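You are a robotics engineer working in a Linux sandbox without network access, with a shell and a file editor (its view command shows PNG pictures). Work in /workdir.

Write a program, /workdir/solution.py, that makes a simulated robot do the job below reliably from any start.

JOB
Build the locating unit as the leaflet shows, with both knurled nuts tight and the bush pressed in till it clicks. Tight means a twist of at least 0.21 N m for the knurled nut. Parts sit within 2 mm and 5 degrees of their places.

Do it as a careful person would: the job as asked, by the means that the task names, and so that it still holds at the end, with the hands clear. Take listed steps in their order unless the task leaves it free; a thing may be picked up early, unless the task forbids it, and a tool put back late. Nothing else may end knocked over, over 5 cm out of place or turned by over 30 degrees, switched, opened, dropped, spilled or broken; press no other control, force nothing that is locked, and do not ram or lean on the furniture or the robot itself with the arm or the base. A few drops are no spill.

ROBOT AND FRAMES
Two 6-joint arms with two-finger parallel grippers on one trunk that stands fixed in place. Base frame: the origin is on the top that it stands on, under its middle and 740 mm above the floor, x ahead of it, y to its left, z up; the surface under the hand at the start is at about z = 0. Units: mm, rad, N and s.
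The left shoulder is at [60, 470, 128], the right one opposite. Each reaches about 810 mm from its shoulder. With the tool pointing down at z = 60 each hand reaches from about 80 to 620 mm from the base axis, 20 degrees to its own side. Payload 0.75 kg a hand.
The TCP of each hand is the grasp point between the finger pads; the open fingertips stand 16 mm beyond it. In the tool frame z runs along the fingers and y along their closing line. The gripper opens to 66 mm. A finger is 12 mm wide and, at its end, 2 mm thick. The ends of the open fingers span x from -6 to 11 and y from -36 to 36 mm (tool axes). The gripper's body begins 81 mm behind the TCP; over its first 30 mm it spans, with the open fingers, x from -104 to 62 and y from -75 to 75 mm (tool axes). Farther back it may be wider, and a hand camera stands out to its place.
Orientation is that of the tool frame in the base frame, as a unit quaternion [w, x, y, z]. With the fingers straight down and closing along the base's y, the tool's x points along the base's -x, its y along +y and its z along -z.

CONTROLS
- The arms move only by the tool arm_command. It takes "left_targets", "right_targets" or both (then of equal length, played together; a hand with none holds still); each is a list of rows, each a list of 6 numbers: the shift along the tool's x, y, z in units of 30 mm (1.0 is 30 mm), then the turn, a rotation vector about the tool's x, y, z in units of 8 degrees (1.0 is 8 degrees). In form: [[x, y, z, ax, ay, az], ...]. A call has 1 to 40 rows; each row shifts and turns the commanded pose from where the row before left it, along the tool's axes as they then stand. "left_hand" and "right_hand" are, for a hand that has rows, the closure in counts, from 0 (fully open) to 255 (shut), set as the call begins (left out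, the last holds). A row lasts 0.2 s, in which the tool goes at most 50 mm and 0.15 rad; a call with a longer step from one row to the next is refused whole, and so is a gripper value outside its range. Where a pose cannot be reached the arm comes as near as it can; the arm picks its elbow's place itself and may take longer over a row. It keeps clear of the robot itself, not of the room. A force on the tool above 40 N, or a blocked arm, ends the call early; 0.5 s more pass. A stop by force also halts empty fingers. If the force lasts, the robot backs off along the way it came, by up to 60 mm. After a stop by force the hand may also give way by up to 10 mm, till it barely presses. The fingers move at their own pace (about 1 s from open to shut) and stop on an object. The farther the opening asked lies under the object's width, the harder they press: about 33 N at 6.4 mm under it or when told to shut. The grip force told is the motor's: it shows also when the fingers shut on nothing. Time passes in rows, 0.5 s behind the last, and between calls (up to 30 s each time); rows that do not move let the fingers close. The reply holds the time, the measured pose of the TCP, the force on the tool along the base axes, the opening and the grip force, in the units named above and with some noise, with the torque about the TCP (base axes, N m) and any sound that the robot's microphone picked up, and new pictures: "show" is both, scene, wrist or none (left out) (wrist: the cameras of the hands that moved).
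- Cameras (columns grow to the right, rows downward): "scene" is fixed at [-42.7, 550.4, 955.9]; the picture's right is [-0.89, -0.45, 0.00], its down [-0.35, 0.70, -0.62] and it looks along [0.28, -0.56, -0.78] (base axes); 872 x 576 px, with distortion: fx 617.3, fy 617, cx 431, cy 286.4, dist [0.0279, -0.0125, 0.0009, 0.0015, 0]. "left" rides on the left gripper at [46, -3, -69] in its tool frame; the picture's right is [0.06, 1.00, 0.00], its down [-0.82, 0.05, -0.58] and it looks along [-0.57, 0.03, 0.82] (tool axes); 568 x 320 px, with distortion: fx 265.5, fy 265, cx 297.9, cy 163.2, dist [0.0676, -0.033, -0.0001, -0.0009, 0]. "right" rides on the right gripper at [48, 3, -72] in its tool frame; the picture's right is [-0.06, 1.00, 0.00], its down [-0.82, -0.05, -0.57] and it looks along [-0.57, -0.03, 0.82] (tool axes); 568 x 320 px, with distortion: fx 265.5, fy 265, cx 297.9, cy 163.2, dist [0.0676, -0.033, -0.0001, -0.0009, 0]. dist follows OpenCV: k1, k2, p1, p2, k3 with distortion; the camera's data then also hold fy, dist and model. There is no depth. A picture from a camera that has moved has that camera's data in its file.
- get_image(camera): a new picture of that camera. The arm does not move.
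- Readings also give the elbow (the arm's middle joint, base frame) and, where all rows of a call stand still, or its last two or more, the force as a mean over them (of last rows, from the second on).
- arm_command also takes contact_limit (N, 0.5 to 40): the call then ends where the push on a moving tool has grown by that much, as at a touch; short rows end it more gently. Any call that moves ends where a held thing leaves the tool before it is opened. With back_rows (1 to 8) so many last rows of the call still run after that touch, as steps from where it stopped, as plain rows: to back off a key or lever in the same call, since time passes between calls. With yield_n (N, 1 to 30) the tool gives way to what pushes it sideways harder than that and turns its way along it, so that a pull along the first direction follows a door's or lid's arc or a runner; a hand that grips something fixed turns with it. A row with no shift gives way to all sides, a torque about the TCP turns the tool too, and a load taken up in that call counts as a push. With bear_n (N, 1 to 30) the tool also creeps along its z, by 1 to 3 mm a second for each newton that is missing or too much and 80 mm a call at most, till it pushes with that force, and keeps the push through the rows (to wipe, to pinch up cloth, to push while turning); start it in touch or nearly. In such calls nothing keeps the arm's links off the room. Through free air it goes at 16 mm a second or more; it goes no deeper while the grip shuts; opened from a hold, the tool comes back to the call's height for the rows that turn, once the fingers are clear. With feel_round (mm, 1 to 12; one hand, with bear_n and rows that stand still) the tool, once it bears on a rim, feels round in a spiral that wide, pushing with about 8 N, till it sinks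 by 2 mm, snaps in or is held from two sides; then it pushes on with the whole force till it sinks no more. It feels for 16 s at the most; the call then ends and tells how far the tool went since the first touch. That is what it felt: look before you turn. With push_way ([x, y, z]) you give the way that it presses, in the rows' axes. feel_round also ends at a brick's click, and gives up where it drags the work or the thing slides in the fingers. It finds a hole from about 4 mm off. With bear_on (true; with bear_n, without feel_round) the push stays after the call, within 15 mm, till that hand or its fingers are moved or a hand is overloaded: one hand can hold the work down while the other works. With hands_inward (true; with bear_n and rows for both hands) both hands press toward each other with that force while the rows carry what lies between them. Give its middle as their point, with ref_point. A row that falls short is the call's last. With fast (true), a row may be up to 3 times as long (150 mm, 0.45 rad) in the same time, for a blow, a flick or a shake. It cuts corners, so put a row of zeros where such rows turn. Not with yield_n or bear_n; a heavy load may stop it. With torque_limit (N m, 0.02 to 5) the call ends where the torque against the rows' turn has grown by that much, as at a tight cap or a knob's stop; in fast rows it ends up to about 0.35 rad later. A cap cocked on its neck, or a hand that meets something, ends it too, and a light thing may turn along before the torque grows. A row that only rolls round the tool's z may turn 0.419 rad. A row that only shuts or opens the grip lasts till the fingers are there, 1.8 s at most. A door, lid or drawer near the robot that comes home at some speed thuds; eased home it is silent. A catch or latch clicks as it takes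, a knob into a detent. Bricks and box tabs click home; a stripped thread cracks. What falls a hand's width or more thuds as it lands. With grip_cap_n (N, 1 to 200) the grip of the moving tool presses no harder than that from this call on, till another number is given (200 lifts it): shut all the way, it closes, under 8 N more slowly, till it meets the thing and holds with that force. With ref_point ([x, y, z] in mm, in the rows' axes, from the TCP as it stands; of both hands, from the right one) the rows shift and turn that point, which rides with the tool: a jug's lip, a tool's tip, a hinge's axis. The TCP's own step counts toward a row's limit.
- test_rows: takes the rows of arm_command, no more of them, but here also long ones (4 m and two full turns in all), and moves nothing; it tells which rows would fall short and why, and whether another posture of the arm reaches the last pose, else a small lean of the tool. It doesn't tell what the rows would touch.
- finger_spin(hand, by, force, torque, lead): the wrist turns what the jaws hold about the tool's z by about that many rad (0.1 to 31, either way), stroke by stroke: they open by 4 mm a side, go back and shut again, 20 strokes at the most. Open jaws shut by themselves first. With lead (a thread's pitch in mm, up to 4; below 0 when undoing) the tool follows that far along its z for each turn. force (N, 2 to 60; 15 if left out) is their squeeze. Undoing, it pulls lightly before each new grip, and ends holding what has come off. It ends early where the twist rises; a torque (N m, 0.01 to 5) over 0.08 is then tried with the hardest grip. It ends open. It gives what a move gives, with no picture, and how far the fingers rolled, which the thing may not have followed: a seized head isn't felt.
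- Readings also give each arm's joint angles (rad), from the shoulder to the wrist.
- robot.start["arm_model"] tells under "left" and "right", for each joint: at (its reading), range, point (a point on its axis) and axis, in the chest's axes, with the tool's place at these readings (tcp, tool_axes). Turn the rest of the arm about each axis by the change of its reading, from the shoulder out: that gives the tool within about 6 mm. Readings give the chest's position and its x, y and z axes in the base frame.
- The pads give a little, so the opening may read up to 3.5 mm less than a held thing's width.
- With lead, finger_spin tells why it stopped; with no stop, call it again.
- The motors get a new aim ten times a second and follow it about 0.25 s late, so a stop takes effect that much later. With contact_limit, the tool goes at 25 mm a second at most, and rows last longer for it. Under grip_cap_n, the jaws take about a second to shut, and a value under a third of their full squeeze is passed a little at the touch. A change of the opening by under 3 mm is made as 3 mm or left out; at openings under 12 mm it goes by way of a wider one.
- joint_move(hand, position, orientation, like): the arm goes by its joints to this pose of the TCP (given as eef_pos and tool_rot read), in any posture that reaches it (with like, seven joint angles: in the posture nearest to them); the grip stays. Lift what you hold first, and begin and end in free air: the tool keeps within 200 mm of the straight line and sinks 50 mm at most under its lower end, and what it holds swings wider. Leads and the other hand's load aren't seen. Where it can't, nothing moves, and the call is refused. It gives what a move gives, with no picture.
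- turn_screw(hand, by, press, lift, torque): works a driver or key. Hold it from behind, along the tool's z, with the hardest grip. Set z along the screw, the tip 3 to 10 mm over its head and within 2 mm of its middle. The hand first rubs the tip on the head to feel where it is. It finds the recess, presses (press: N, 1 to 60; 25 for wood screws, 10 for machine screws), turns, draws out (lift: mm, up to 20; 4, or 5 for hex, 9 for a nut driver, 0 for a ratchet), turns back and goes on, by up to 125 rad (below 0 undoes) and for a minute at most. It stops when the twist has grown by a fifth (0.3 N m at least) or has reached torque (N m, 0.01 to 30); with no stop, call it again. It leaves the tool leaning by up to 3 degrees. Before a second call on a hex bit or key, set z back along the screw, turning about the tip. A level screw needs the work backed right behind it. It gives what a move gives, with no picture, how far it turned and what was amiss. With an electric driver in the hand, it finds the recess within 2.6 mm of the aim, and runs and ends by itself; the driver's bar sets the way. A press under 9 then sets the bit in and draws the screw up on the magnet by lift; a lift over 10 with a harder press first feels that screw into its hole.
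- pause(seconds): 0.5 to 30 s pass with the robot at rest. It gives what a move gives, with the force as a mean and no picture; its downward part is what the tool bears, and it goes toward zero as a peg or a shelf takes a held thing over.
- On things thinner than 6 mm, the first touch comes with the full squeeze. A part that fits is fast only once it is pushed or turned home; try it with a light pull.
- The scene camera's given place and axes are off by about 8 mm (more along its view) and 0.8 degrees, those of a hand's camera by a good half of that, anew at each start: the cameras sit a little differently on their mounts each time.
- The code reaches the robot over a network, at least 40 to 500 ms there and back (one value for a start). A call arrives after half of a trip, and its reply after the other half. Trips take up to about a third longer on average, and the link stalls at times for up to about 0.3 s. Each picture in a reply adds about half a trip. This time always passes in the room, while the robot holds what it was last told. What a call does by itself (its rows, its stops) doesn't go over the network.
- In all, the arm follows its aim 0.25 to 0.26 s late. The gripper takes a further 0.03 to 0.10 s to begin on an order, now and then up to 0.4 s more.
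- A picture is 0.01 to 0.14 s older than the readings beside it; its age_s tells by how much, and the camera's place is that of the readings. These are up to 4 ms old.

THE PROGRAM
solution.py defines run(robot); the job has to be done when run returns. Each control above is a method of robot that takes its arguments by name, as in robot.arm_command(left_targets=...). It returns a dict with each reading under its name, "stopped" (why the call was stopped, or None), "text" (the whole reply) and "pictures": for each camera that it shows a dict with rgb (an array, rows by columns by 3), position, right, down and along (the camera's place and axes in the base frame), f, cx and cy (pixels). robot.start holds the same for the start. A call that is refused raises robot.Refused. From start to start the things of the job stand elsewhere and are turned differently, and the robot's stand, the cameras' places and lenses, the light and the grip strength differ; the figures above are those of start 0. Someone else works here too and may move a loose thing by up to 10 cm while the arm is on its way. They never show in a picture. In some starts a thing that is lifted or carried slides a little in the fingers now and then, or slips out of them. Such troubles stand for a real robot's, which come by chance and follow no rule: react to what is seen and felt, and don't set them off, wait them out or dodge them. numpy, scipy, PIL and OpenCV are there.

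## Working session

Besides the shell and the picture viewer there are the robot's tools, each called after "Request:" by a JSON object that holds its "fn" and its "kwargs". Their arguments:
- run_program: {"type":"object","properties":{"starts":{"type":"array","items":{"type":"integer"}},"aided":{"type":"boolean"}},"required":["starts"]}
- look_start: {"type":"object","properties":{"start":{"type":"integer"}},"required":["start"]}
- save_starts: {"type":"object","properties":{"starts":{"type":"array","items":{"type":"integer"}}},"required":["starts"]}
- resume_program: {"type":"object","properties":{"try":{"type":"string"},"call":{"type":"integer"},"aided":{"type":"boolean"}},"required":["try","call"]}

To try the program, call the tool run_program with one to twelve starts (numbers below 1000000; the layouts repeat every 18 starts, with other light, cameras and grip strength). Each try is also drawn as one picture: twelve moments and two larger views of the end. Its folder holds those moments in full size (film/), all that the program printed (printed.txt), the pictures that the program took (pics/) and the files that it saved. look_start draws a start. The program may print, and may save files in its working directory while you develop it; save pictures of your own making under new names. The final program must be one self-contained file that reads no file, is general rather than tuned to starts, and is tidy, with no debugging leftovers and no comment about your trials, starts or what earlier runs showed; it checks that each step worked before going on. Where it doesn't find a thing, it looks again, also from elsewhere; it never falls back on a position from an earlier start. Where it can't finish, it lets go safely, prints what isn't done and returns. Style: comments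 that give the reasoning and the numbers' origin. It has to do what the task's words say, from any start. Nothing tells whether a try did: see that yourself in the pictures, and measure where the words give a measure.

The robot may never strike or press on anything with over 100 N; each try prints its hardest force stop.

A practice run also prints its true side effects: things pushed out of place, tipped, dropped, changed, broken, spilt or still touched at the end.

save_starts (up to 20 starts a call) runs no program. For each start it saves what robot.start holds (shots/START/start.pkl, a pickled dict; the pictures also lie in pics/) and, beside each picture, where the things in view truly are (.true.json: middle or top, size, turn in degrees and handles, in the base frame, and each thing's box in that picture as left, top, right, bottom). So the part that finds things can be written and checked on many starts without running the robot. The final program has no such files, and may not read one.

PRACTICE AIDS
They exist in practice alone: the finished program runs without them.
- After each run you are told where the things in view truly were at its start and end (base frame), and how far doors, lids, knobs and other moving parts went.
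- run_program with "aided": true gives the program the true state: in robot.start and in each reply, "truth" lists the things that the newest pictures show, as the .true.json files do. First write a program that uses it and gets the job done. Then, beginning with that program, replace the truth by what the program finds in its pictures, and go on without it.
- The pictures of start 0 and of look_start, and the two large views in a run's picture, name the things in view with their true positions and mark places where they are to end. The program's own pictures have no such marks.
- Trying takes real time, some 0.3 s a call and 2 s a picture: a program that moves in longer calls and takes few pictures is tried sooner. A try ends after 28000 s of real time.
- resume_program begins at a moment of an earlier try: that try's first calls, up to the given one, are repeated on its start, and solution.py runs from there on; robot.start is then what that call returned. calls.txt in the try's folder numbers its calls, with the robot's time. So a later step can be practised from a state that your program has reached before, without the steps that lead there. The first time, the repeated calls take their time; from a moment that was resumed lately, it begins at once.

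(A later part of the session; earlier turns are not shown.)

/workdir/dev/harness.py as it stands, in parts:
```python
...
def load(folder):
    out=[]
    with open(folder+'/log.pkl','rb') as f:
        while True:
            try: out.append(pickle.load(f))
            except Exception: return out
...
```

```bash
cd /workdir && head -60 runs/021_start40/verbose.txt; ls runs/021_start40/ov | sort -n | head -40 | tr '\n' ' '; cat dev/ovs.py; cat dev/harness.py
```

```text
[6 14s]     found base [220.  48.  -0.] up 1.0 aslant False q 0.92 r 0.92 c 1.00 seen 0.86 d 413
[6 14s]     found leaflet [500. 114.   0.] up 1.0 aslant False q 0.98 r 0.98 c 0.92 seen 0.91 d 586
[14 60s]     found board [510. 187.   0.] up 1.0 aslant False q 0.83 r 0.83 c 0.88 seen 0.44 d 660
[52 267s]     found bush [610. 328.  -0.] up 0.2 aslant False q 0.81 r 0.97 c 1.00 seen 0.70 d 254
[53 278s]     missed bush [610. 328.  -0.] q 0.37 seen 1.00 credit 0
[56 320s]     found dowel [185.  92.  -0.] up 0.0 aslant False q 0.83 r 0.62 c 0.62 seen 0.53 d 326
[58 345s]     found bush [ 594. -147.   -0.] up 0.2 aslant False q 0.93 r 0.97 c 1.00 seen 0.61 d 288
[63 399s]     missed dowel [186.  90.   0.] q 0.31 seen 1.00 credit 0
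[65 420s]     found dowel [ 260. -220.    0.] up 1.0 aslant False q 0.72 r 0.66 c 0.94 seen 1.00 d 208
[72 497s]     missed bush [ 592. -146.   -0.] q 0.21 seen 0.66 credit 0
[83 616s]     found nut [399. 215.   0.] up 0.0 aslant False q 0.67 r 0.71 c 0.79 seen 0.90 d 236
[83 616s]     found dowel [224. 129.  25.] up 0.0 aslant False q 0.88 r 0.64 c 1.00 seen 0.48 d 176
[93 705s]     missed dowel [226. 132.  25.] q 0.56 seen 0.96 credit 0
[94 718s]     missed nut [399. 218.   0.] q 0.28 seen 0.53 credit 0
[95 731s]     found bush [616. 341.  -0.] up 0.2 aslant False q 0.94 r 0.98 c 1.00 seen 0.58 d 284
[106 822s]     found nut [361. 265.  -0.] up 1.0 aslant False q 0.71 r 0.72 c 0.54 seen 1.00 d 233
[118 918s]     missed nut [361. 265.  -0.] q 0.42 seen 0.89 credit 0
[124 984s]     missed bush [616. 341.  -0.] q 0.23 seen 1.00 credit 0
[125 991s]     found riser [133. 182.  -0.] up 1.0 aslant False q 0.92 r 0.92 c 1.00 seen 0.44 d 259
[125 991s]     found pin [314. -62.  -0.] up 1.0 aslant False q 0.66 r 0.60 c 0.99 seen 0.94 d 279
[127 1002s]     found retainer [368. 264.   0.] up 1.0 aslant False q 0.73 r 0.73 c 0.92 seen 0.94 d 321
[127 1002s]     found ring [133.  26.   0.] up 1.0 aslant False q 0.94 r 0.98 c 1.00 seen 0.90 d 334
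[135 1053s]     found green shim [342. 439.  20.] up 1.0 aslant False q 0.75 r 0.75 c 1.00 seen 0.98 d 304
[135 1053s]     found red shim [265. 438.  20.] up 1.0 aslant False q 0.94 r 0.94 c 1.00 seen 0.79 d 262
[141 1082s]     found blue shim [417. 436.  20.] up 1.0 aslant False q 0.86 r 0.86 c 1.00 seen 0.46 d 305
[142 1089s]     missed green shim [341. 438.  20.] q 0.93 seen 0.60 credit 1
[143 1092s]   base@245,48,0 | wall@245,48,0 | leaflet -12,-4,0 | board 304,426,-2 | dowel 0,-3,-4 | riser 7,-1,-0 | pin 4,-4,0 | retainer 9,-3,0 | ring 5,-1,0 | green shim 9,-3,1 | red shim 9,-3,0 | blue shim 9,-4,1 MISSING ['nut', 'bush', 'washer', 'dowel']
[143 1092s]   left [ 1.  -0.4  0.1 -3.9 -2.2  8.3] [ 48.5  -4.8 -74.5]
[143 1092s]   right [-1.5 -0.4  0.7  1.4  0.4  5.8] [ 49.5   5.1 -83.1]
[143 1092s] prepared at 1092 s ['nut', 'bush', 'washer', 'dowel']
[143 1092s] == checkpoint dowel
[153 1164s]     found dowel [ 252. -157.    0.] up 1.0 aslant False q 0.71 r 0.64 c 0.97 seen 1.00 d 241
[154 1171s]   dowel: right arm, lean 0, cost 1.0, shift 0.0 
[164 1199s]     over the seat, off by [-1.14 -0.46 -1.1 ] mm [ 0.2  -0.25 -0.21] deg [0. 0.]
[165 1203s]     over the seat, off by [-0.44 -0.68 -0.2 ] mm [-0.04  0.56 -0.24] deg [0. 0.]
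[166 1204s]     lowered to 19.0, lag 2.24, off [-1.05 -0.33] [3.3, 6.6, 12.2]
[167 1206s]     lowered to 9.0, lag 11.84, off [-5.15  0.1 ] [0.8, 4.1, 16.4]
[168 1209s]     pecked at [1.5 0. ], lag 1.21
[169 1210s]     lowered to 3.5, lag 1.42, off [-2.21 -2.1 ] [1.5, 10.6, 9.6]
[170 1211s]     SLID 0 [ 0.59  0.07  4.78  0.01 -0.17 -0.  ] rims 0.52 -> 0.94 q 0.80 seen 0.30
[170 1211s]     end: part at [ 8.44  0.02  5.97  0.01 -0.16  0.  ]
[172 1218s]     over the seat, off by [-2.01 -0.07 -0.02] mm [1.14 1.81 0.17] deg [0. 0.]
[173 1221s]     held part unseen q 0.43 c 0.80 seen 0.46
[173 1221s]     over the seat, off by [-0.63  0.89  0.58] mm [ 0.35  0.34 -0.12] deg [0. 0.]
[174 1224s]     held part unseen q 0.46 c 0.75 seen 0.45
[174 1224s]     over the seat, off by [ 0.19 -1.14 -0.  ] mm [-0.23 -0.23  0.14] deg [0. 0.]
[175 1227s]     over the seat, off by [-0.02 -0.34 -0.08] mm [ 0.05 -0.15  0.1 ] deg [0. 0.]
[176 1229s]     lowered to 19.0, lag 1.25, off [-0.98 -1.27] [2.6, 6.2, 10.9]
[177 1230s]     lowered to 12.0, lag 7.69, off [-4.92 -0.75] [4.8, 11.9, 17.0]
[178 1233s]     pecked at [2.5 0. ], lag 7.74
[179 1235s]     pecked at [-2.5  0. ], lag 0.31
[180 1236s]     end: part at [ 0.34  0.56  8.27  0.01  0.   -0.  ]
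[182 1240s]     seated at [0.27 0.16 0.97] [ 0.2  0.  -0. ]
[182 1240s]    TRUTH dowel ([240.0, 24.0, 37.0], -34.0, 0, [4.0, 69.0]) seat [244.7  22.    3.8]
[182 1240s] == checkpoint dowel
[182 1240s]   dowel: right arm, lean -5, cost 2.1, shift 0.0 
[192 1271s]     over the seat, off by [ 0.25 -1.38 -0.6 ] mm [-0.24 -0.03 -0.15] deg [0. 0.]
[193 1274s]     over the seat, off by [ 1.16 -0.44 -0.2 ] mm [ 0.15  0.14 -0.14] deg [0. 0.]
[194 1277s]     over the seat, off by [-0.16 -0.22 -1.39] mm [-0.02  0.01  0.28] deg [0. 0.]
[195 1279s]     lowered to 19.0, lag 0.14, off [ 0.06 -0.08] [2.5, 6.2, 5.0]
0006.jpg 0008.jpg 0010.jpg 0012.jpg 0014.jpg 0016.jpg 0017.jpg 0018.jpg 0019.jpg 0020.jpg 0021.jpg 0022.jpg 0023.jpg 0025.jpg 0026.jpg 0027.jpg 0028.jpg 0029.jpg 0030.jpg 0032.jpg 0033.jpg 0034.jpg 0035.jpg 0036.jpg 0037.jpg 0038.jpg 0039.jpg 0040.jpg 0041.jpg 0042.jpg 0043.jpg 0044.jpg 0045.jpg 0046.jpg 0047.jpg 0048.jpg 0049.jpg 0050.jpg 0051.jpg 0052.jpg import sys,glob; sys.path.insert(0,'/workdir/dev')
from dbg import *
# ovs.py RUN start:n start:n ... [s=scale] [c=cols] [crop=x0,y0,x1,y1 in picture px]
o=dict(a.split('=') for a in sys.argv if '=' in a); A=[a for a in sys.argv[1:] if '=' not in a]; ims=[]
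for a in A[1:]:
    st,n,*cr=a.split(':'); n=min((int(f[-8:-4]) for f in glob.glob(f'/workdir/runs/{A[0]}_start{st}/ov/*.jpg')),key=lambda k:abs(k-int(n)+.1)); im=cv2.imread(f'/workdir/runs/{A[0]}_start{st}/ov/{int(n):04d}.jpg')[:,:,::-1]
    if cr or 'crop' in o:
        x0,y0,x1,y1=[2*int(x) for x in (cr[0] if cr else o['crop']).split(',')]; im=im[y0:y1,x0:x1]
    im=im.copy(); im[:30,:150]//=3; cv2.putText(im,f'{st}:{n}',(4,24),0,.8,(255,255,0),2)
    s=float(o.get('s',.6)); ims.append(cv2.resize(im,None,fx=s,fy=s,interpolation=cv2.INTER_AREA if s<1 else cv2.INTER_CUBIC))
montage(ims,int(o.get('c',2)),'/workdir/tmp/a.png')
"""dev harness: logs every call, draws overlays, keeps checkpoints for resume_program"""
import os, re, sys, time, pickle, traceback, builtins
os.environ['OMP_NUM_THREADS']='1'
import numpy as np, cv2
import S, dbg, cfg
cv2.setNumThreads(1)
try:
    import threadpoolctl; threadpoolctl.threadpool_limits(1)
except Exception: pass
G=dict(n=0,job=None,view=None,truth={},t=0,out='.')
def pack(r):
    r=dict(r)
    if 'pictures' in r: r['pictures']={k:dict(p,rgb=cv2.imencode('.png',p['rgb'])[1]) for k,p in r['pictures'].items()}
    return r
def unpack(r):
    r=dict(r)
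    if 'pictures' in r: r['pictures']={k:dict(p,rgb=cv2.imdecode(p['rgb'],1)) for k,p in r['pictures'].items()}
    return r
def load(folder):
    out=[]
    with open(folder+'/log.pkl','rb') as f:
        while True:
            try: out.append(pickle.load(f))
            except Exception: return out
def flush_view():
    if G['view'] is None or G['job'] is None: return
    n,v=G['view']; G['view']=None; W=G['job'].world; cam=v.camera.pose; items=[]
    for t in W.things:
        if t.kind and len(t.shape.fixed_edges): items.append((t.shape,S.inverse(cam)@t.pose,(0,255,0) if t.parent is not None and t.parent.kind is None else (255,0,255),W.solids(cam,[t])))
    im=dbg.overlay(S,v,items,2); cv2.putText(im,str(n),(6,24),0,.8,(255,255,0),2)
    os.makedirs(G['out']+'/ov',exist_ok=True); cv2.imwrite(f"{G['out']}/ov/{n:04d}.jpg",im[:,:,::-1],[1,88])
class Proxy:
    def __init__(s,robot):
        s._r=robot; s.start=robot.start; s.Refused=robot.Refused; s._f=open('log.pkl','ab'); s._log('start',{},robot.start)
    def _log(s,name,kw,r):
        pickle.dump((G['n'],name,kw,pack(r) if isinstance(r,dict) else r),s._f); s._f.flush()
        if isinstance(r,dict):
            G['t']=r.get('time_s',G['t']); G['last']=r
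            if r.get('truth'): G['truth']=r['truth']
    def __getattr__(s,name):
        def call(**kw):
            flush_view(); G['n']+=1
            try: r=getattr(s._r,name)(**kw)
            except s.Refused as e: s._log(name,kw,str(e)); print('REFUSED',name,e); raise
            s._log(name,kw,r)
            odd=[l for l in r['text'].split('\n') if not re.match(r'(time_s|left|right|chest|truth|stops so far)',l)]
            if (odd or r.get('stopped')) and name!='test_rows': print('   !!',name,r.get('stopped'),' / '.join(odd)[:400])
            return r
        return call
    def __reduce__(s): return (type(None),())
class Replay(Proxy):
    def __init__(s,log,n=0):
        s._l={e[0]:e for e in log}; s.start=unpack(log[0][3]); s.Refused=type('Refused',(Exception,),{}); G['n']=n
    def __getattr__(s,name):
        def call(**kw):
            flush_view(); G['n']+=1
            if G['n'] not in s._l or s._l[G['n']][1]!=name: raise SystemExit(f"replay ends at {G['n']}")
            r=s._l[G['n']][3]
            if isinstance(r,str): raise s.Refused(r)
            if kw.get('show')=='wrist' and not r['pictures']: raise SystemExit(f"replay diverges at {G['n']}")
            G['t']=r.get('time_s',G['t']); G['last']=r
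            if r.get('truth'): G['truth']=r['truth']
            return unpack(r)
        return call
def checkpoint(tag):
    job=G['job']; os.makedirs(G['out']+'/ck',exist_ok=True)
    for a in job.arms: a.reply={k:v for k,v in a.reply.items() if k!='pictures'}
    pickle.dump(job,open(f"{G['out']}/ck/{G['n']}.pkl",'wb')); print('== checkpoint',tag)
def fresh(t):
    sh=t.shape
    if sh.by_hue: return S.ON_WOOD[S.TOPPLED[t.kind][0]]
    if isinstance(sh,S.Toppled): return min(S.TOPPLED[t.kind],key=lambda x:abs(x.own[2,2]-sh.own[2,2]))
    if t.kind=='dowel' and t.parent is None and abs(t.pose[2,3]-5)<2: return S.KEPT['dowel','board'][0]
    return S.SHAPES[t.kind]
def restore(path,robot):
    job=pickle.load(open(path,'rb'))
    for a in job.arms: a.robot=robot
    for t in job.world.things:
        if t.kind: t.shape=fresh(t)
    G['job']=job; return job
def truth_of(kind):
    T=G['truth']; T=T.get('things',[]) if isinstance(T,dict) else T
    return [(t['centre'],t['yaw'],t['tilt'],t['foot_top_z']) for t in T if t['name']==dbg.NAMES.get(kind,kind)]
def report(job,start):
    T=dbg.truths(start%18); out=[]
    for t in job.world.things:
        if t.kind and t.kind!='rails':
            tt=T.get(dbg.NAMES.get(t.kind,t.kind))
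            e=min((t.pose[:3,3]-(*x['centre'][:2],x['foot_top_z'][0]) for x in tt),key=np.linalg.norm) if tt else None
            out.append(f"{t.kind}{'@' if e is None else ' '}{','.join('%.0f'%x for x in (t.pose[:3,3] if e is None else e))}")
    print(' ',' | '.join(out),'MISSING',job.missing(S.WANTED))
    for a in job.arms: print(' ',a.hand,np.degrees(a.joints.offsets).round(1),a.camera.local[:3,3].round(1))
def install():
    if G.get('installed'): return
    G['installed']=True
    real=builtins.print
    vf=open(G['out']+'/verbose.txt','a')
    def stamped(*a,**k):
        s=' '.join(map(str,a)); real(f"[{G['n']} {G['t']:.0f}s]",s,file=vf,flush=True)
        if G.get('loud') or not s.startswith((' ','==')): real(f"[{G['n']}]",s[:200 if 'Traceback' not in s else 3000],flush=True)
    S.print=stamped; globals()['print']=stamped
    view=S.Arm._view
    def _view(s,r): v=view(s,r); G['view']=(G['n'],v); return v
    S.Arm._view=_view
    init=S.Job.__init__
    def _init(s,r): init(s,r); G['job']=s
    S.Job.__init__=_init
    cfg.install(sys.modules[__name__])
def run(robot):
    install(); G['start']=int(os.getcwd().split('start')[-1].split('_')[0]); t0=time.process_time()
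    try: cfg.main(sys.modules[__name__],Proxy(robot))
    except Exception: print(traceback.format_exc())
    flush_view(); print('cpu %.0f s'%(time.process_time()-t0))
```

```bash
cd /workdir && export OMP_NUM_THREADS=1 OPENBLAS_NUM_THREADS=1; export PYTHONPATH=$PYTHONPATH:/workdir/dev; python dev/ovs.py 021 40:6 40:8 40:10 40:12 40:14 40:16 40:17 40:18 s=0.55
```

```text
(no output)
```

View /workdir/tmp/a.png

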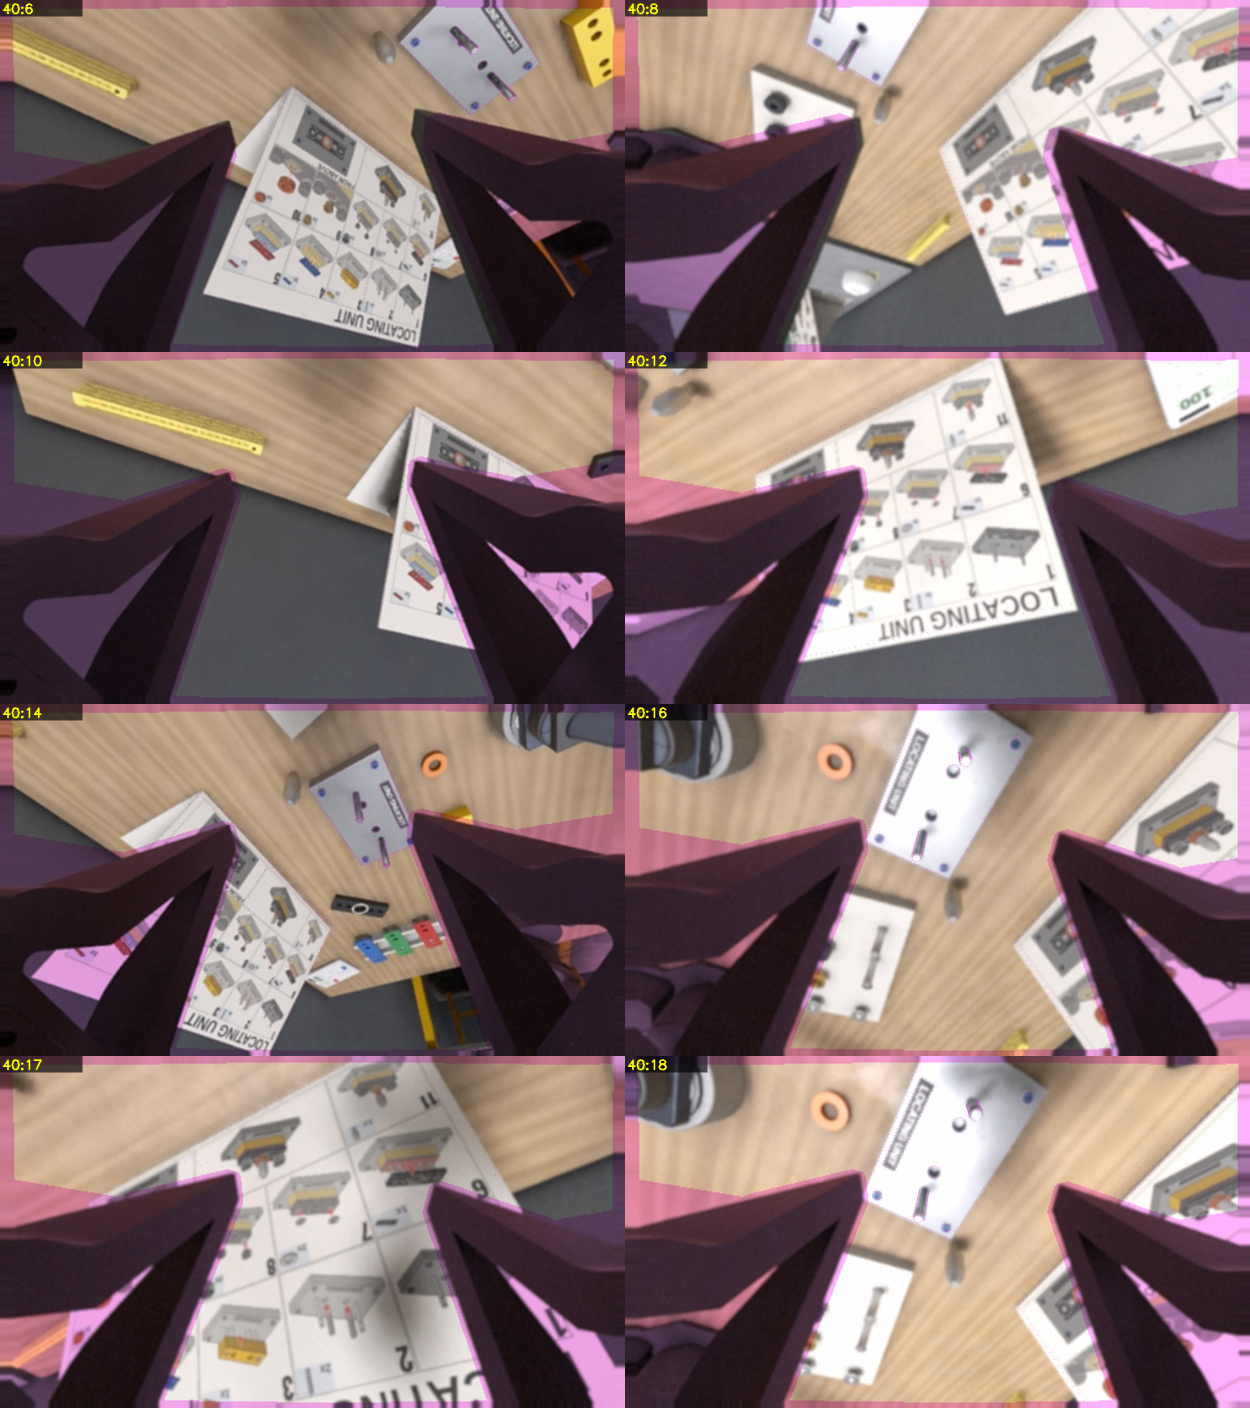

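```bash
cd /workdir && grep -n "" runs/021_start51/verbose.txt | sed -n 18,130p | cut -c1-170 | cut -d: -f2-
```

```text
[64 321s]   base@333,50,-0 | wall@333,50,-0 | leaflet -28,3,0 | board -6,0,-0 | nut -6,0,0 | bush -5,0,0 | washer -5,-0,0 | dowel -6,0,0 | dowel -5,0,0 | washer -5,0,-
[64 321s]   left [ 0.7  0.2 -0.  -0.8  2.7 -0.9] [ 47.3  -5.2 -73.2]
[64 321s]   right [ 1.   0.1  0.1 -2.   1.  -2.8] [ 50.1   4.7 -74.3]
[64 321s] prepared at 321 s []
[64 321s] == checkpoint dowel
[64 321s]   dowel: right arm, lean 20, cost 2.8, shift 0.0 
[75 357s]     over the seat, off by [ -1.04   0.08 -11.42] mm [-0.06  0.93 -0.02] deg [0. 0.]
[76 360s]     over the seat, off by [-0.23 -1.21 -1.26] mm [ 0.15 -0.19  0.02] deg [0. 0.]
[77 364s]     over the seat, off by [-1.32 -0.2  -0.67] mm [0.02 0.06 0.02] deg [0. 0.]
[78 367s]     over the seat, off by [ 0.65  2.89 -2.25] mm [0.37 0.13 0.31] deg [0. 0.]
[79 371s]     over the seat, off by [ 0.14 -0.66  1.36] mm [ 0.08 -0.09 -0.14] deg [0. 0.]
[80 373s]     lowered to 19.0, lag 4.56, off [ 3.32 -1.13] [9.5, 14.3, 13.5]
[81 376s]     pecked at [1.5 0. ], lag 4.58
[82 378s]     pecked at [-1.5  0. ], lag 4.23
[83 380s]     pecked at [0.8 1.3], lag 3.38
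[84 382s]     lowered to 9.0, lag 12.75, off [ 5.45 -1.29] [0.9, 5.6, 12.6]
[85 386s]     pecked at [2.2 1.3], lag 12.37
[86 389s]     pecked at [-0.7  1.3], lag 10.49
[87 392s]     pecked at [1.5 2.6], lag 8.18
[88 394s]     pecked at [-0.  0.], lag 6.32
[89 397s]     pecked at [0.  2.6], lag 6.13
[90 399s]     pecked at [1.5 0. ], lag 4.53
[91 401s]     lowered to 2.5, lag 9.91, off [ 3.18 -1.89] [-1.7, -0.7, 9.9]
[92 404s]     pecked at [3. 0.], lag 7.80
[93 405s]     held part unseen q 0.37 c 0.42 seen 0.48
[93 405s]     end: part at [ 3.17 -3.7   6.61 -0.   -0.01 -0.  ]
[95 412s]     held part unseen q 0.44 c 0.39 seen 0.79
[95 412s]     over the seat, off by [-0.74  0.94 -1.67] mm [0.03 0.14 0.1 ] deg [0. 0.]
[96 415s]     over the seat, off by [1.59 1.52 3.16] mm [ 0.13 -0.02 -0.07] deg [0. 0.]
[97 419s]     held part unseen q 0.43 c 0.39 seen 0.75
[97 419s]     over the seat, off by [-1.03 -2.21 -3.61] mm [-0.07 -0.13 -0.12] deg [0. 0.]
[98 422s]     held part unseen q 0.49 c 0.37 seen 0.75
[98 422s]     over the seat, off by [0.52 0.67 0.21] mm [-0.02 -0.09  0.04] deg [0. 0.]
[99 424s]     lowered to 19.0, lag 0.48, off [0.01 0.87] [-3.8, -7.8, 2.2]
[100 426s]     lowered to 9.0, lag -0.21, off [0.17 1.08] [3.5, 6.6, 7.8]
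[101 428s]     lowered to 2.5, lag 5.07, off [1.97 0.91] [2.4, 5.7, 8.0]
[102 429s]     held part unseen q 0.31 c 0.45 seen 0.46
[102 429s]     end: part at [ 2.01  1.13  3.65 -0.   -0.   -0.  ]
[104 433s]     not seen on its seat
[106 448s]     not seen on its seat
[107 454s]     seated at [-0.74 -2.82  5.75] [-4.6  1.3 -0. ]
[109 466s]     not seen on its seat
[110 471s]     not seen on its seat
[110 471s] dowel: it is not on its seat
[114 488s]     found dowel [327.  52.  24.] up 0.0 aslant False q 0.94 r 0.69 c 0.96 seen 0.76 d 222
[115 496s]   dowel: right arm, lean -20, cost 5.3, shift 0.0 
[126 536s]     over the seat, off by [-4.72  1.01  5.95] mm [ 0.09  0.91 -0.03] deg [0. 0.]
[127 539s]     SLID 0 [-2.55  0.13  1.72  0.03  0.01 -0.  ] rims 0.22 -> 0.88 q 0.71 seen 0.48
[127 539s]     over the seat, off by [-5.76  2.57  6.91] mm [ 1.8   1.6  -0.09] deg [0. 0.]
[128 543s]     over the seat, off by [ 0.22 -0.82 -5.58] mm [-0.24 -0.97  0.09] deg [0. 0.]
[129 545s]     lowered to 19.0, lag 3.58, off [-2.02 -1.03] [9.0, 15.8, 15.6]
[130 547s]     pecked at [1.5 0. ], lag 2.88
[131 548s]     lowered to 9.0, lag 10.68, off [-4.78 -0.79] [7.7, 14.9, 17.4]
[132 551s]     pecked at [3. 0.], lag 7.15
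[133 554s]     pecked at [0. 0.], lag -3.10
[134 555s]     lowered to 2.5, lag 1.81, off [ 2.19 -1.68] [1.6, 4.9, 8.2]
[135 556s]     held part unseen q 0.13 c 0.90 seen 0.35
[135 556s]     end: part at [ 2.27 -1.74  0.23  0.   -0.01  0.  ]
[137 561s]     seated at [ 0.25 -1.65  6.04] [-2.4  2.7 -0. ]
[139 575s]     not seen on its seat
[140 582s]     not seen on its seat
[142 594s]     not seen on its seat
[143 599s]     not seen on its seat
[143 599s] dowel: it is not on its seat
[147 616s]     missed dowel [327.  52.  24.] q 0.19 seen 0.99 credit 1
[147 616s]     found dowel [235.  49.  -0.] up 0.0 aslant False q 0.66 r 0.75 c 0.56 seen 0.70 d 214
[148 624s]     missed dowel [327.  52.  24.] q 0.22 seen 1.00 credit 0
[149 627s]     missed dowel [235.  49.  -0.] q 0.48 seen 0.71 credit 0
[151 638s]     found dowel [332.  34.  24.] up 0.0 aslant False q 0.80 r 1.00 c 0.72 seen 0.57 d 243
[152 651s]     found dowel [234.  49.   0.] up 0.0 aslant False q 0.66 r 1.00 c 0.54 seen 0.51 d 207
[154 661s]     missed dowel [331.  36.  24.] q 0.56 seen 0.84 credit 1
[154 661s]     missed dowel [234.  49.   0.] q 0.51 seen 0.68 credit 0
[155 666s]     missed dowel [331.  36.  24.] q 0.52 seen 0.94 credit 0
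[155 666s]     found dowel [468. -77.   0.] up 0.0 aslant False q 0.85 r 0.63 c 0.45 seen 0.48 d 247
[156 678s]     found dowel [234.  50.  -0.] up 0.0 aslant False q 0.83 r 0.94 c 0.57 seen 0.58 d 346
[158 692s]     missed dowel [468. -78.   0.] q 0.07 seen 0.95 credit 0
[160 704s]     missed dowel [234.  50.  -0.] q 0.49 seen 0.69 credit 0
[161 712s]     found dowel [330.  50.  24.] up 0.0 aslant False q 0.93 r 0.64 c 0.86 seen 0.67 d 191
[173 805s]     found dowel [360. 120.  24.] up 0.0 aslant False q 0.71 r 0.91 c 1.00 seen 0.40 d 226
[174 814s]     missed dowel [360. 120.  24.] q 0.26 seen 1.00 credit 0
[174 814s] STOPPED a dowel was not found
[177 824s] cpu 108 s
```

```bash
cd /workdir && export OMP_NUM_THREADS=1 OPENBLAS_NUM_THREADS=1; export PYTHONPATH=$PYTHONPATH:/workdir/dev; cat dev/lg.py; python dev/lg.py 021_start53 160 182 left | cut -c1-220; awk -F'[ \\[]' '$2>=160 && $2<=190' runs/021_start53/verbose.txt | cut -c1-250
```

```text
import sys,glob; sys.path.insert(0,'/workdir/dev')
import harness as H, numpy as np,re
# lg.py RUN from to hand [kind]
L=H.load(glob.glob(f'/workdir/runs/{sys.argv[1]}*')[0]); a,b,h=int(sys.argv[2]),int(sys.argv[3]),sys.argv[4]
for n,name,kw,r in L:
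    if a<=n<=b:
        k={x:(len(y) if 'targets' in x else y) for x,y in kw.items() if x not in('show','like','position','orientation','hand')}
        if isinstance(r,str): print(n,name,k,r); continue
        if h+'_eef_pos' not in r: print(n,name,r['text'][:200]); continue
        odd=[l for l in r['text'].split('\n') if not re.match(r'(time_s|left|right|chest|truth)',l)]
        T=r.get('truth') or []; T=T.get('things',[]) if isinstance(T,dict) else T
        t=[(t['centre'],t['yaw'],t['tilt']) for t in T if len(sys.argv)>5 and sys.argv[5] in t['name']]
        print(n,'%.0f'%r['time_s'],name[:8],list(k.values()),r[h+'_eef_pos'],'F',r[h+'_contact_force'],'T',r[h+'_wrist_torque'],'w',r[h+'_width'],r[h+'_finger_force'],'q6',r[h+'_joint angles'][6],' / '.join(odd)[:230],t or '')
160 471 arm_comm [12, 40] [472.0, 85.0, 109.8] F [-21.5, 18.8, -6.6] T [-0.04, -0.22, -0.05] w 55.8 0.0 q6 -0.103  
161 475 arm_comm [12] [472.9, 86.2, 61.2] F [5.0, -4.6, 5.8] T [0.1, 0.28, 0.01] w 55.8 0.1 q6 -0.108  
162 478 arm_comm [14] [469.8, 86.4, 28.6] F [4.4, -4.3, 5.4] T [0.14, 0.26, 0.04] w 55.8 0.0 q6 -0.106  
163 480 arm_comm [4] [469.8, 86.0, 20.0] F [2.7, -2.9, 4.2] T [0.19, 0.28, -0.01] w 55.8 0.1 q6 -0.106  
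164 482 arm_comm [1, 255] [469.8, 85.6, 19.3] F [6.1, -6.4, 9.2] T [0.26, 0.54, -0.1] w 39.7 33.2 q6 -0.106  
165 482 arm_comm [1] [469.8, 85.6, 19.3] F [6.1, -5.6, 8.2] T [0.27, 0.53, -0.03] w 39.7 32.9 q6 -0.106  
166 485 arm_comm [10] [472.0, 87.5, 39.1] F [-6.0, 3.7, -11.8] T [-0.21, -0.26, 0.01] w 39.7 32.6 q6 -0.106  
167 487 arm_comm [5] [471.2, 88.5, 53.8] F [-0.9, 0.4, -13.2] T [-0.19, -0.2, 0.02] w 39.7 32.8 q6 -0.106  
168 488 arm_comm [10] [457.5, 95.5, 50.3] F [-16.5, 16.1, -4.2] T [0.1, 0.04, -0.05] w 39.7 32.9 q6 -0.141 stops so far: 1, the hardest at 40 N / stopped in row 3 (left hand): the force on the tool passed its limit at 40
169 490 arm_comm [8] [459.4, 94.7, 78.9] F [-7.1, 7.3, -12.4] T [-0.18, -0.28, 0.02] w 39.7 32.6 q6 -0.134 stops so far: 1, the hardest at 40 N 
170 491 joint_mo [] [458.5, 95.7, 71.7] F [5.5, -3.8, 2.3] T [0.16, 0.19, -0.01] w 39.7 32.8 q6 -0.134 stops so far: 1, the hardest at 40 N 
171 493 arm_comm [14] [460.4, 113.6, 57.2] F [-19.3, 17.4, -8.1] T [-0.16, -0.17, -0.04] w 39.7 32.9 q6 -0.164 stops so far: 2, the hardest at 40 N / stopped in row 4 (left hand): the force on the tool passed its limit a
172 495 arm_comm [8] [459.9, 112.8, 84.1] F [-7.4, 6.3, -11.6] T [-0.15, -0.29, -0.03] w 39.7 32.7 q6 -0.164 stops so far: 2, the hardest at 40 N 
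173 496 joint_mo [] [459.0, 113.7, 76.2] F [1.1, -1.9, 0.2] T [0.16, 0.21, 0.04] w 39.7 32.5 q6 -0.164 stops so far: 2, the hardest at 40 N 
174 497 arm_comm [13] [458.3, 128.4, 50.9] F [-16.0, 14.2, -7.1] T [-0.18, -0.18, -0.06] w 39.7 32.8 q6 -0.188 stops so far: 3, the hardest at 40 N / stopped in row 3 (left hand): the force on the tool passed its limit a
175 500 arm_comm [9] [457.0, 127.4, 76.5] F [-2.5, 2.5, -12.6] T [-0.13, -0.33, -0.04] w 39.7 32.7 q6 -0.187 stops so far: 3, the hardest at 40 N 
176 501 joint_mo [] [456.8, 127.8, 69.8] F [3.8, -2.8, 1.8] T [0.09, 0.1, -0.05] w 39.7 32.9 q6 -0.187 stops so far: 3, the hardest at 40 N 
177 504 arm_comm [13] [433.7, 233.1, 42.3] F [15.8, -9.7, -6.3] T [0.11, 0.25, 0.04] w 39.7 32.5 q6 -0.333 stops so far: 3, the hardest at 40 N 
178 507 arm_comm [10] [435.3, 234.3, 24.7] F [1.5, -1.7, 1.6] T [0.09, 0.31, 0.05] w 39.7 33.1 q6 -0.367 stops so far: 3, the hardest at 40 N 
179 509 arm_comm [6] [435.0, 234.5, 18.6] F [3.8, -1.5, 10.8] T [0.25, 0.68, -0.04] w 39.7 33.5 q6 -0.368 stops so far: 3, the hardest at 40 N 
180 510 arm_comm [1, 55] [434.8, 234.6, 17.4] F [-5.5, 3.8, 3.5] T [-0.08, -0.09, 0.01] w 51.7 0.1 q6 -0.368 stops so far: 3, the hardest at 40 N 
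181 512 arm_comm [8] [434.7, 234.7, 56.1] F [-1.1, 0.6, -8.8] T [-0.24, -0.22, -0.02] w 51.7 0.0 q6 -0.349 stops so far: 3, the hardest at 40 N 
182 514 arm_comm [5, 40] [434.0, 234.6, 108.2] F [-1.0, 1.0, -8.0] T [-0.21, -0.22, 0.03] w 55.7 0.0 q6 -0.335 stops so far: 3, the hardest at 40 N 
[168 488s]    !! arm_command stopped in row 3 (left hand): the force on the tool passed its limit at 40 N (the readings are from after the stop); the commanded pose is now the measured one stopped in row 3 (left hand): the force on the tool passed it
[168 488s] retainer: the left arm was stopped: stopped in row 3 (left hand): the force on the tool passed its limit at 40 N (the readings are from after the stop); the commanded pose is now the measured one
[171 493s]    !! arm_command stopped in row 4 (left hand): the force on the tool passed its limit at 40 N (the readings are from after the stop); the commanded pose is now the measured one stopped in row 4 (left hand): the force on the tool passed it
[171 493s] retainer: the left arm was stopped: stopped in row 4 (left hand): the force on the tool passed its limit at 40 N (the readings are from after the stop); the commanded pose is now the measured one
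[174 497s]    !! arm_command stopped in row 3 (left hand): the force on the tool passed its limit at 40 N (the readings are from after the stop); the commanded pose is now the measured one stopped in row 3 (left hand): the force on the tool passed it
[174 497s] retainer: the left arm was stopped: stopped in row 3 (left hand): the force on the tool passed its limit at 40 N (the readings are from after the stop); the commanded pose is now the measured one
[177 504s]     SLID 0 [ 0.11 -0.03  0.79 -0.    0.08 -0.  ] rims 0.47 -> 0.80 q 0.80 seen 0.80
[181 512s]   retainer: left arm, lean 0, cost 0.1, shift 0.0 
```

```bash
cd /workdir && export OMP_NUM_THREADS=1 OPENBLAS_NUM_THREADS=1; export PYTHONPATH=$PYTHONPATH:/workdir/dev; cat > tmp/j53.py <<'E'
import harness as H, numpy as np, S
L=H.load('/workdir/runs/021_start53')
for n,name,kw,r in L:
    if 158<=n<=178 and isinstance(r,dict) and 'left_eef_pos' in r:
        print(n,name,r['left_eef_pos'],r['left_joint angles'],r['left_contact_force'])
        if n in(168,171,174,177): print(np.round(kw['left_targets'],2)[:6])
E
python tmp/j53.py; python dev/ovs.py 021 51:75 51:79 51:93 51:95 51:98 51:102 51:104 51:127 51:128 51:135 51:137 51:147 s=0.9 c=3 crop=170,20,420,250
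```

```text
158 arm_command [339.4, 46.6, 77.2] [1.021, 0.714, 0.0, 1.0, -0.086, 1.588, -0.49] [-1.6, 4.1, 2.2]
159 arm_command [339.9, 47.0, 113.2] [1.019, 0.698, 0.0, 0.906, -0.084, 1.695, -0.501] [-2.8, 4.9, -8.9]
160 arm_command [472.0, 85.0, 109.8] [0.745, 0.796, 0.0, 0.728, 0.019, 1.576, -0.103] [-21.5, 18.8, -6.6]
161 arm_command [472.9, 86.2, 61.2] [0.744, 0.843, 0.0, 0.801, 0.017, 1.492, -0.108] [5.0, -4.6, 5.8]
162 arm_command [469.8, 86.4, 28.6] [0.745, 0.853, 0.0, 0.892, 0.019, 1.393, -0.106] [4.4, -4.3, 5.4]
163 arm_command [469.8, 86.0, 20.0] [0.745, 0.862, 0.0, 0.902, 0.019, 1.372, -0.106] [2.7, -2.9, 4.2]
164 arm_command [469.8, 85.6, 19.3] [0.747, 0.864, 0.0, 0.904, 0.019, 1.37, -0.106] [6.1, -6.4, 9.2]
165 arm_command [469.8, 85.6, 19.3] [0.747, 0.864, 0.0, 0.904, 0.019, 1.37, -0.106] [6.1, -5.6, 8.2]
166 arm_command [472.0, 87.5, 39.1] [0.744, 0.862, 0.0, 0.84, 0.016, 1.449, -0.106] [-6.0, 3.7, -11.8]
167 arm_command [471.2, 88.5, 53.8] [0.742, 0.859, 0.0, 0.799, 0.016, 1.504, -0.106] [-0.9, 0.4, -13.2]
168 arm_command [457.5, 95.5, 50.3] [0.749, 0.824, 0.0, 0.874, 0.016, 1.504, -0.141] [-16.5, 16.1, -4.2]
[[ 0.66 -0.55 -0.92  0.02  0.06  0.5 ]
 [ 0.76 -0.57 -0.83  0.02  0.06  0.5 ]
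 [ 0.54 -0.5  -0.58  0.01  0.01  0.48]
 [ 0.56 -0.52 -0.53  0.01  0.01  0.48]
 [ 0.28 -0.83 -0.38  0.02  0.    0.96]
 [-0.77 -0.48  0.67  0.07  0.14  0.96]]
169 arm_command [459.4, 94.7, 78.9] [0.749, 0.826, 0.0, 0.778, 0.017, 1.6, -0.134] [-7.1, 7.3, -12.4]
170 joint_move [458.5, 95.7, 71.7] [0.749, 0.838, 0.0, 0.778, 0.017, 1.604, -0.134] [5.5, -3.8, 2.3]
171 arm_command [460.4, 113.6, 57.2] [0.721, 0.798, 0.0, 0.904, 0.016, 1.529, -0.164] [-19.3, 17.4, -8.1]
[[ 0.17  0.3  -0.84 -0.06 -0.43  0.01]
 [ 0.23  0.26  0.07 -0.01 -0.04 -0.  ]
 [ 0.26  0.25  0.08 -0.01 -0.04 -0.  ]
 [ 0.28  0.23  0.09 -0.01 -0.04 -0.  ]
 [ 0.31  0.22  0.09 -0.01 -0.04 -0.  ]
 [ 0.33  0.21  0.1  -0.01 -0.04 -0.  ]]
172 arm_command [459.9, 112.8, 84.1] [0.723, 0.799, 0.0, 0.81, 0.017, 1.635, -0.164] [-7.4, 6.3, -11.6]
173 joint_move [459.0, 113.7, 76.2] [0.723, 0.817, 0.0, 0.806, 0.017, 1.639, -0.164] [1.1, -1.9, 0.2]
174 arm_command [458.3, 128.4, 50.9] [0.702, 0.799, 0.0, 0.925, 0.017, 1.56, -0.188] [-16.0, 14.2, -7.1]
[[ 0.2   0.27 -0.78 -0.07 -0.46  0.01]
 [ 0.22  0.23  0.11 -0.01 -0.07 -0.  ]
 [ 0.25  0.22  0.11 -0.01 -0.07 -0.  ]
 [ 0.28  0.21  0.12 -0.01 -0.06 -0.  ]
 [ 0.3   0.19  0.12 -0.02 -0.06 -0.  ]
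 [ 0.33  0.18  0.13 -0.02 -0.06 -0.  ]]
175 arm_command [457.0, 127.4, 76.5] [0.705, 0.798, 0.0, 0.843, 0.017, 1.656, -0.187] [-2.5, 2.5, -12.6]
176 joint_move [456.8, 127.8, 69.8] [0.705, 0.812, 0.0, 0.843, 0.017, 1.656, -0.187] [3.8, -2.8, 1.8]
177 arm_command [433.7, 233.1, 42.3] [0.559, 0.421, 0.0, 1.62, 0.016, 1.11, -0.333] [15.8, -9.7, -6.3]
[[ 0.2   0.23 -0.77 -0.08 -0.49  0.01]
 [ 0.19  0.2   0.09 -0.01 -0.1  -0.  ]
 [ 0.22  0.19  0.1  -0.02 -0.1  -0.  ]
 [ 0.24  0.18  0.1  -0.02 -0.1  -0.  ]
 [ 0.26  0.17  0.11 -0.02 -0.1  -0.  ]
 [ 0.29  0.16  0.11 -0.02 -0.1  -0.  ]]
178 arm_command [435.3, 234.3, 24.7] [0.543, 0.4, 0.0, 1.723, 0.051, 0.939, -0.367] [1.5, -1.7, 1.6]
```

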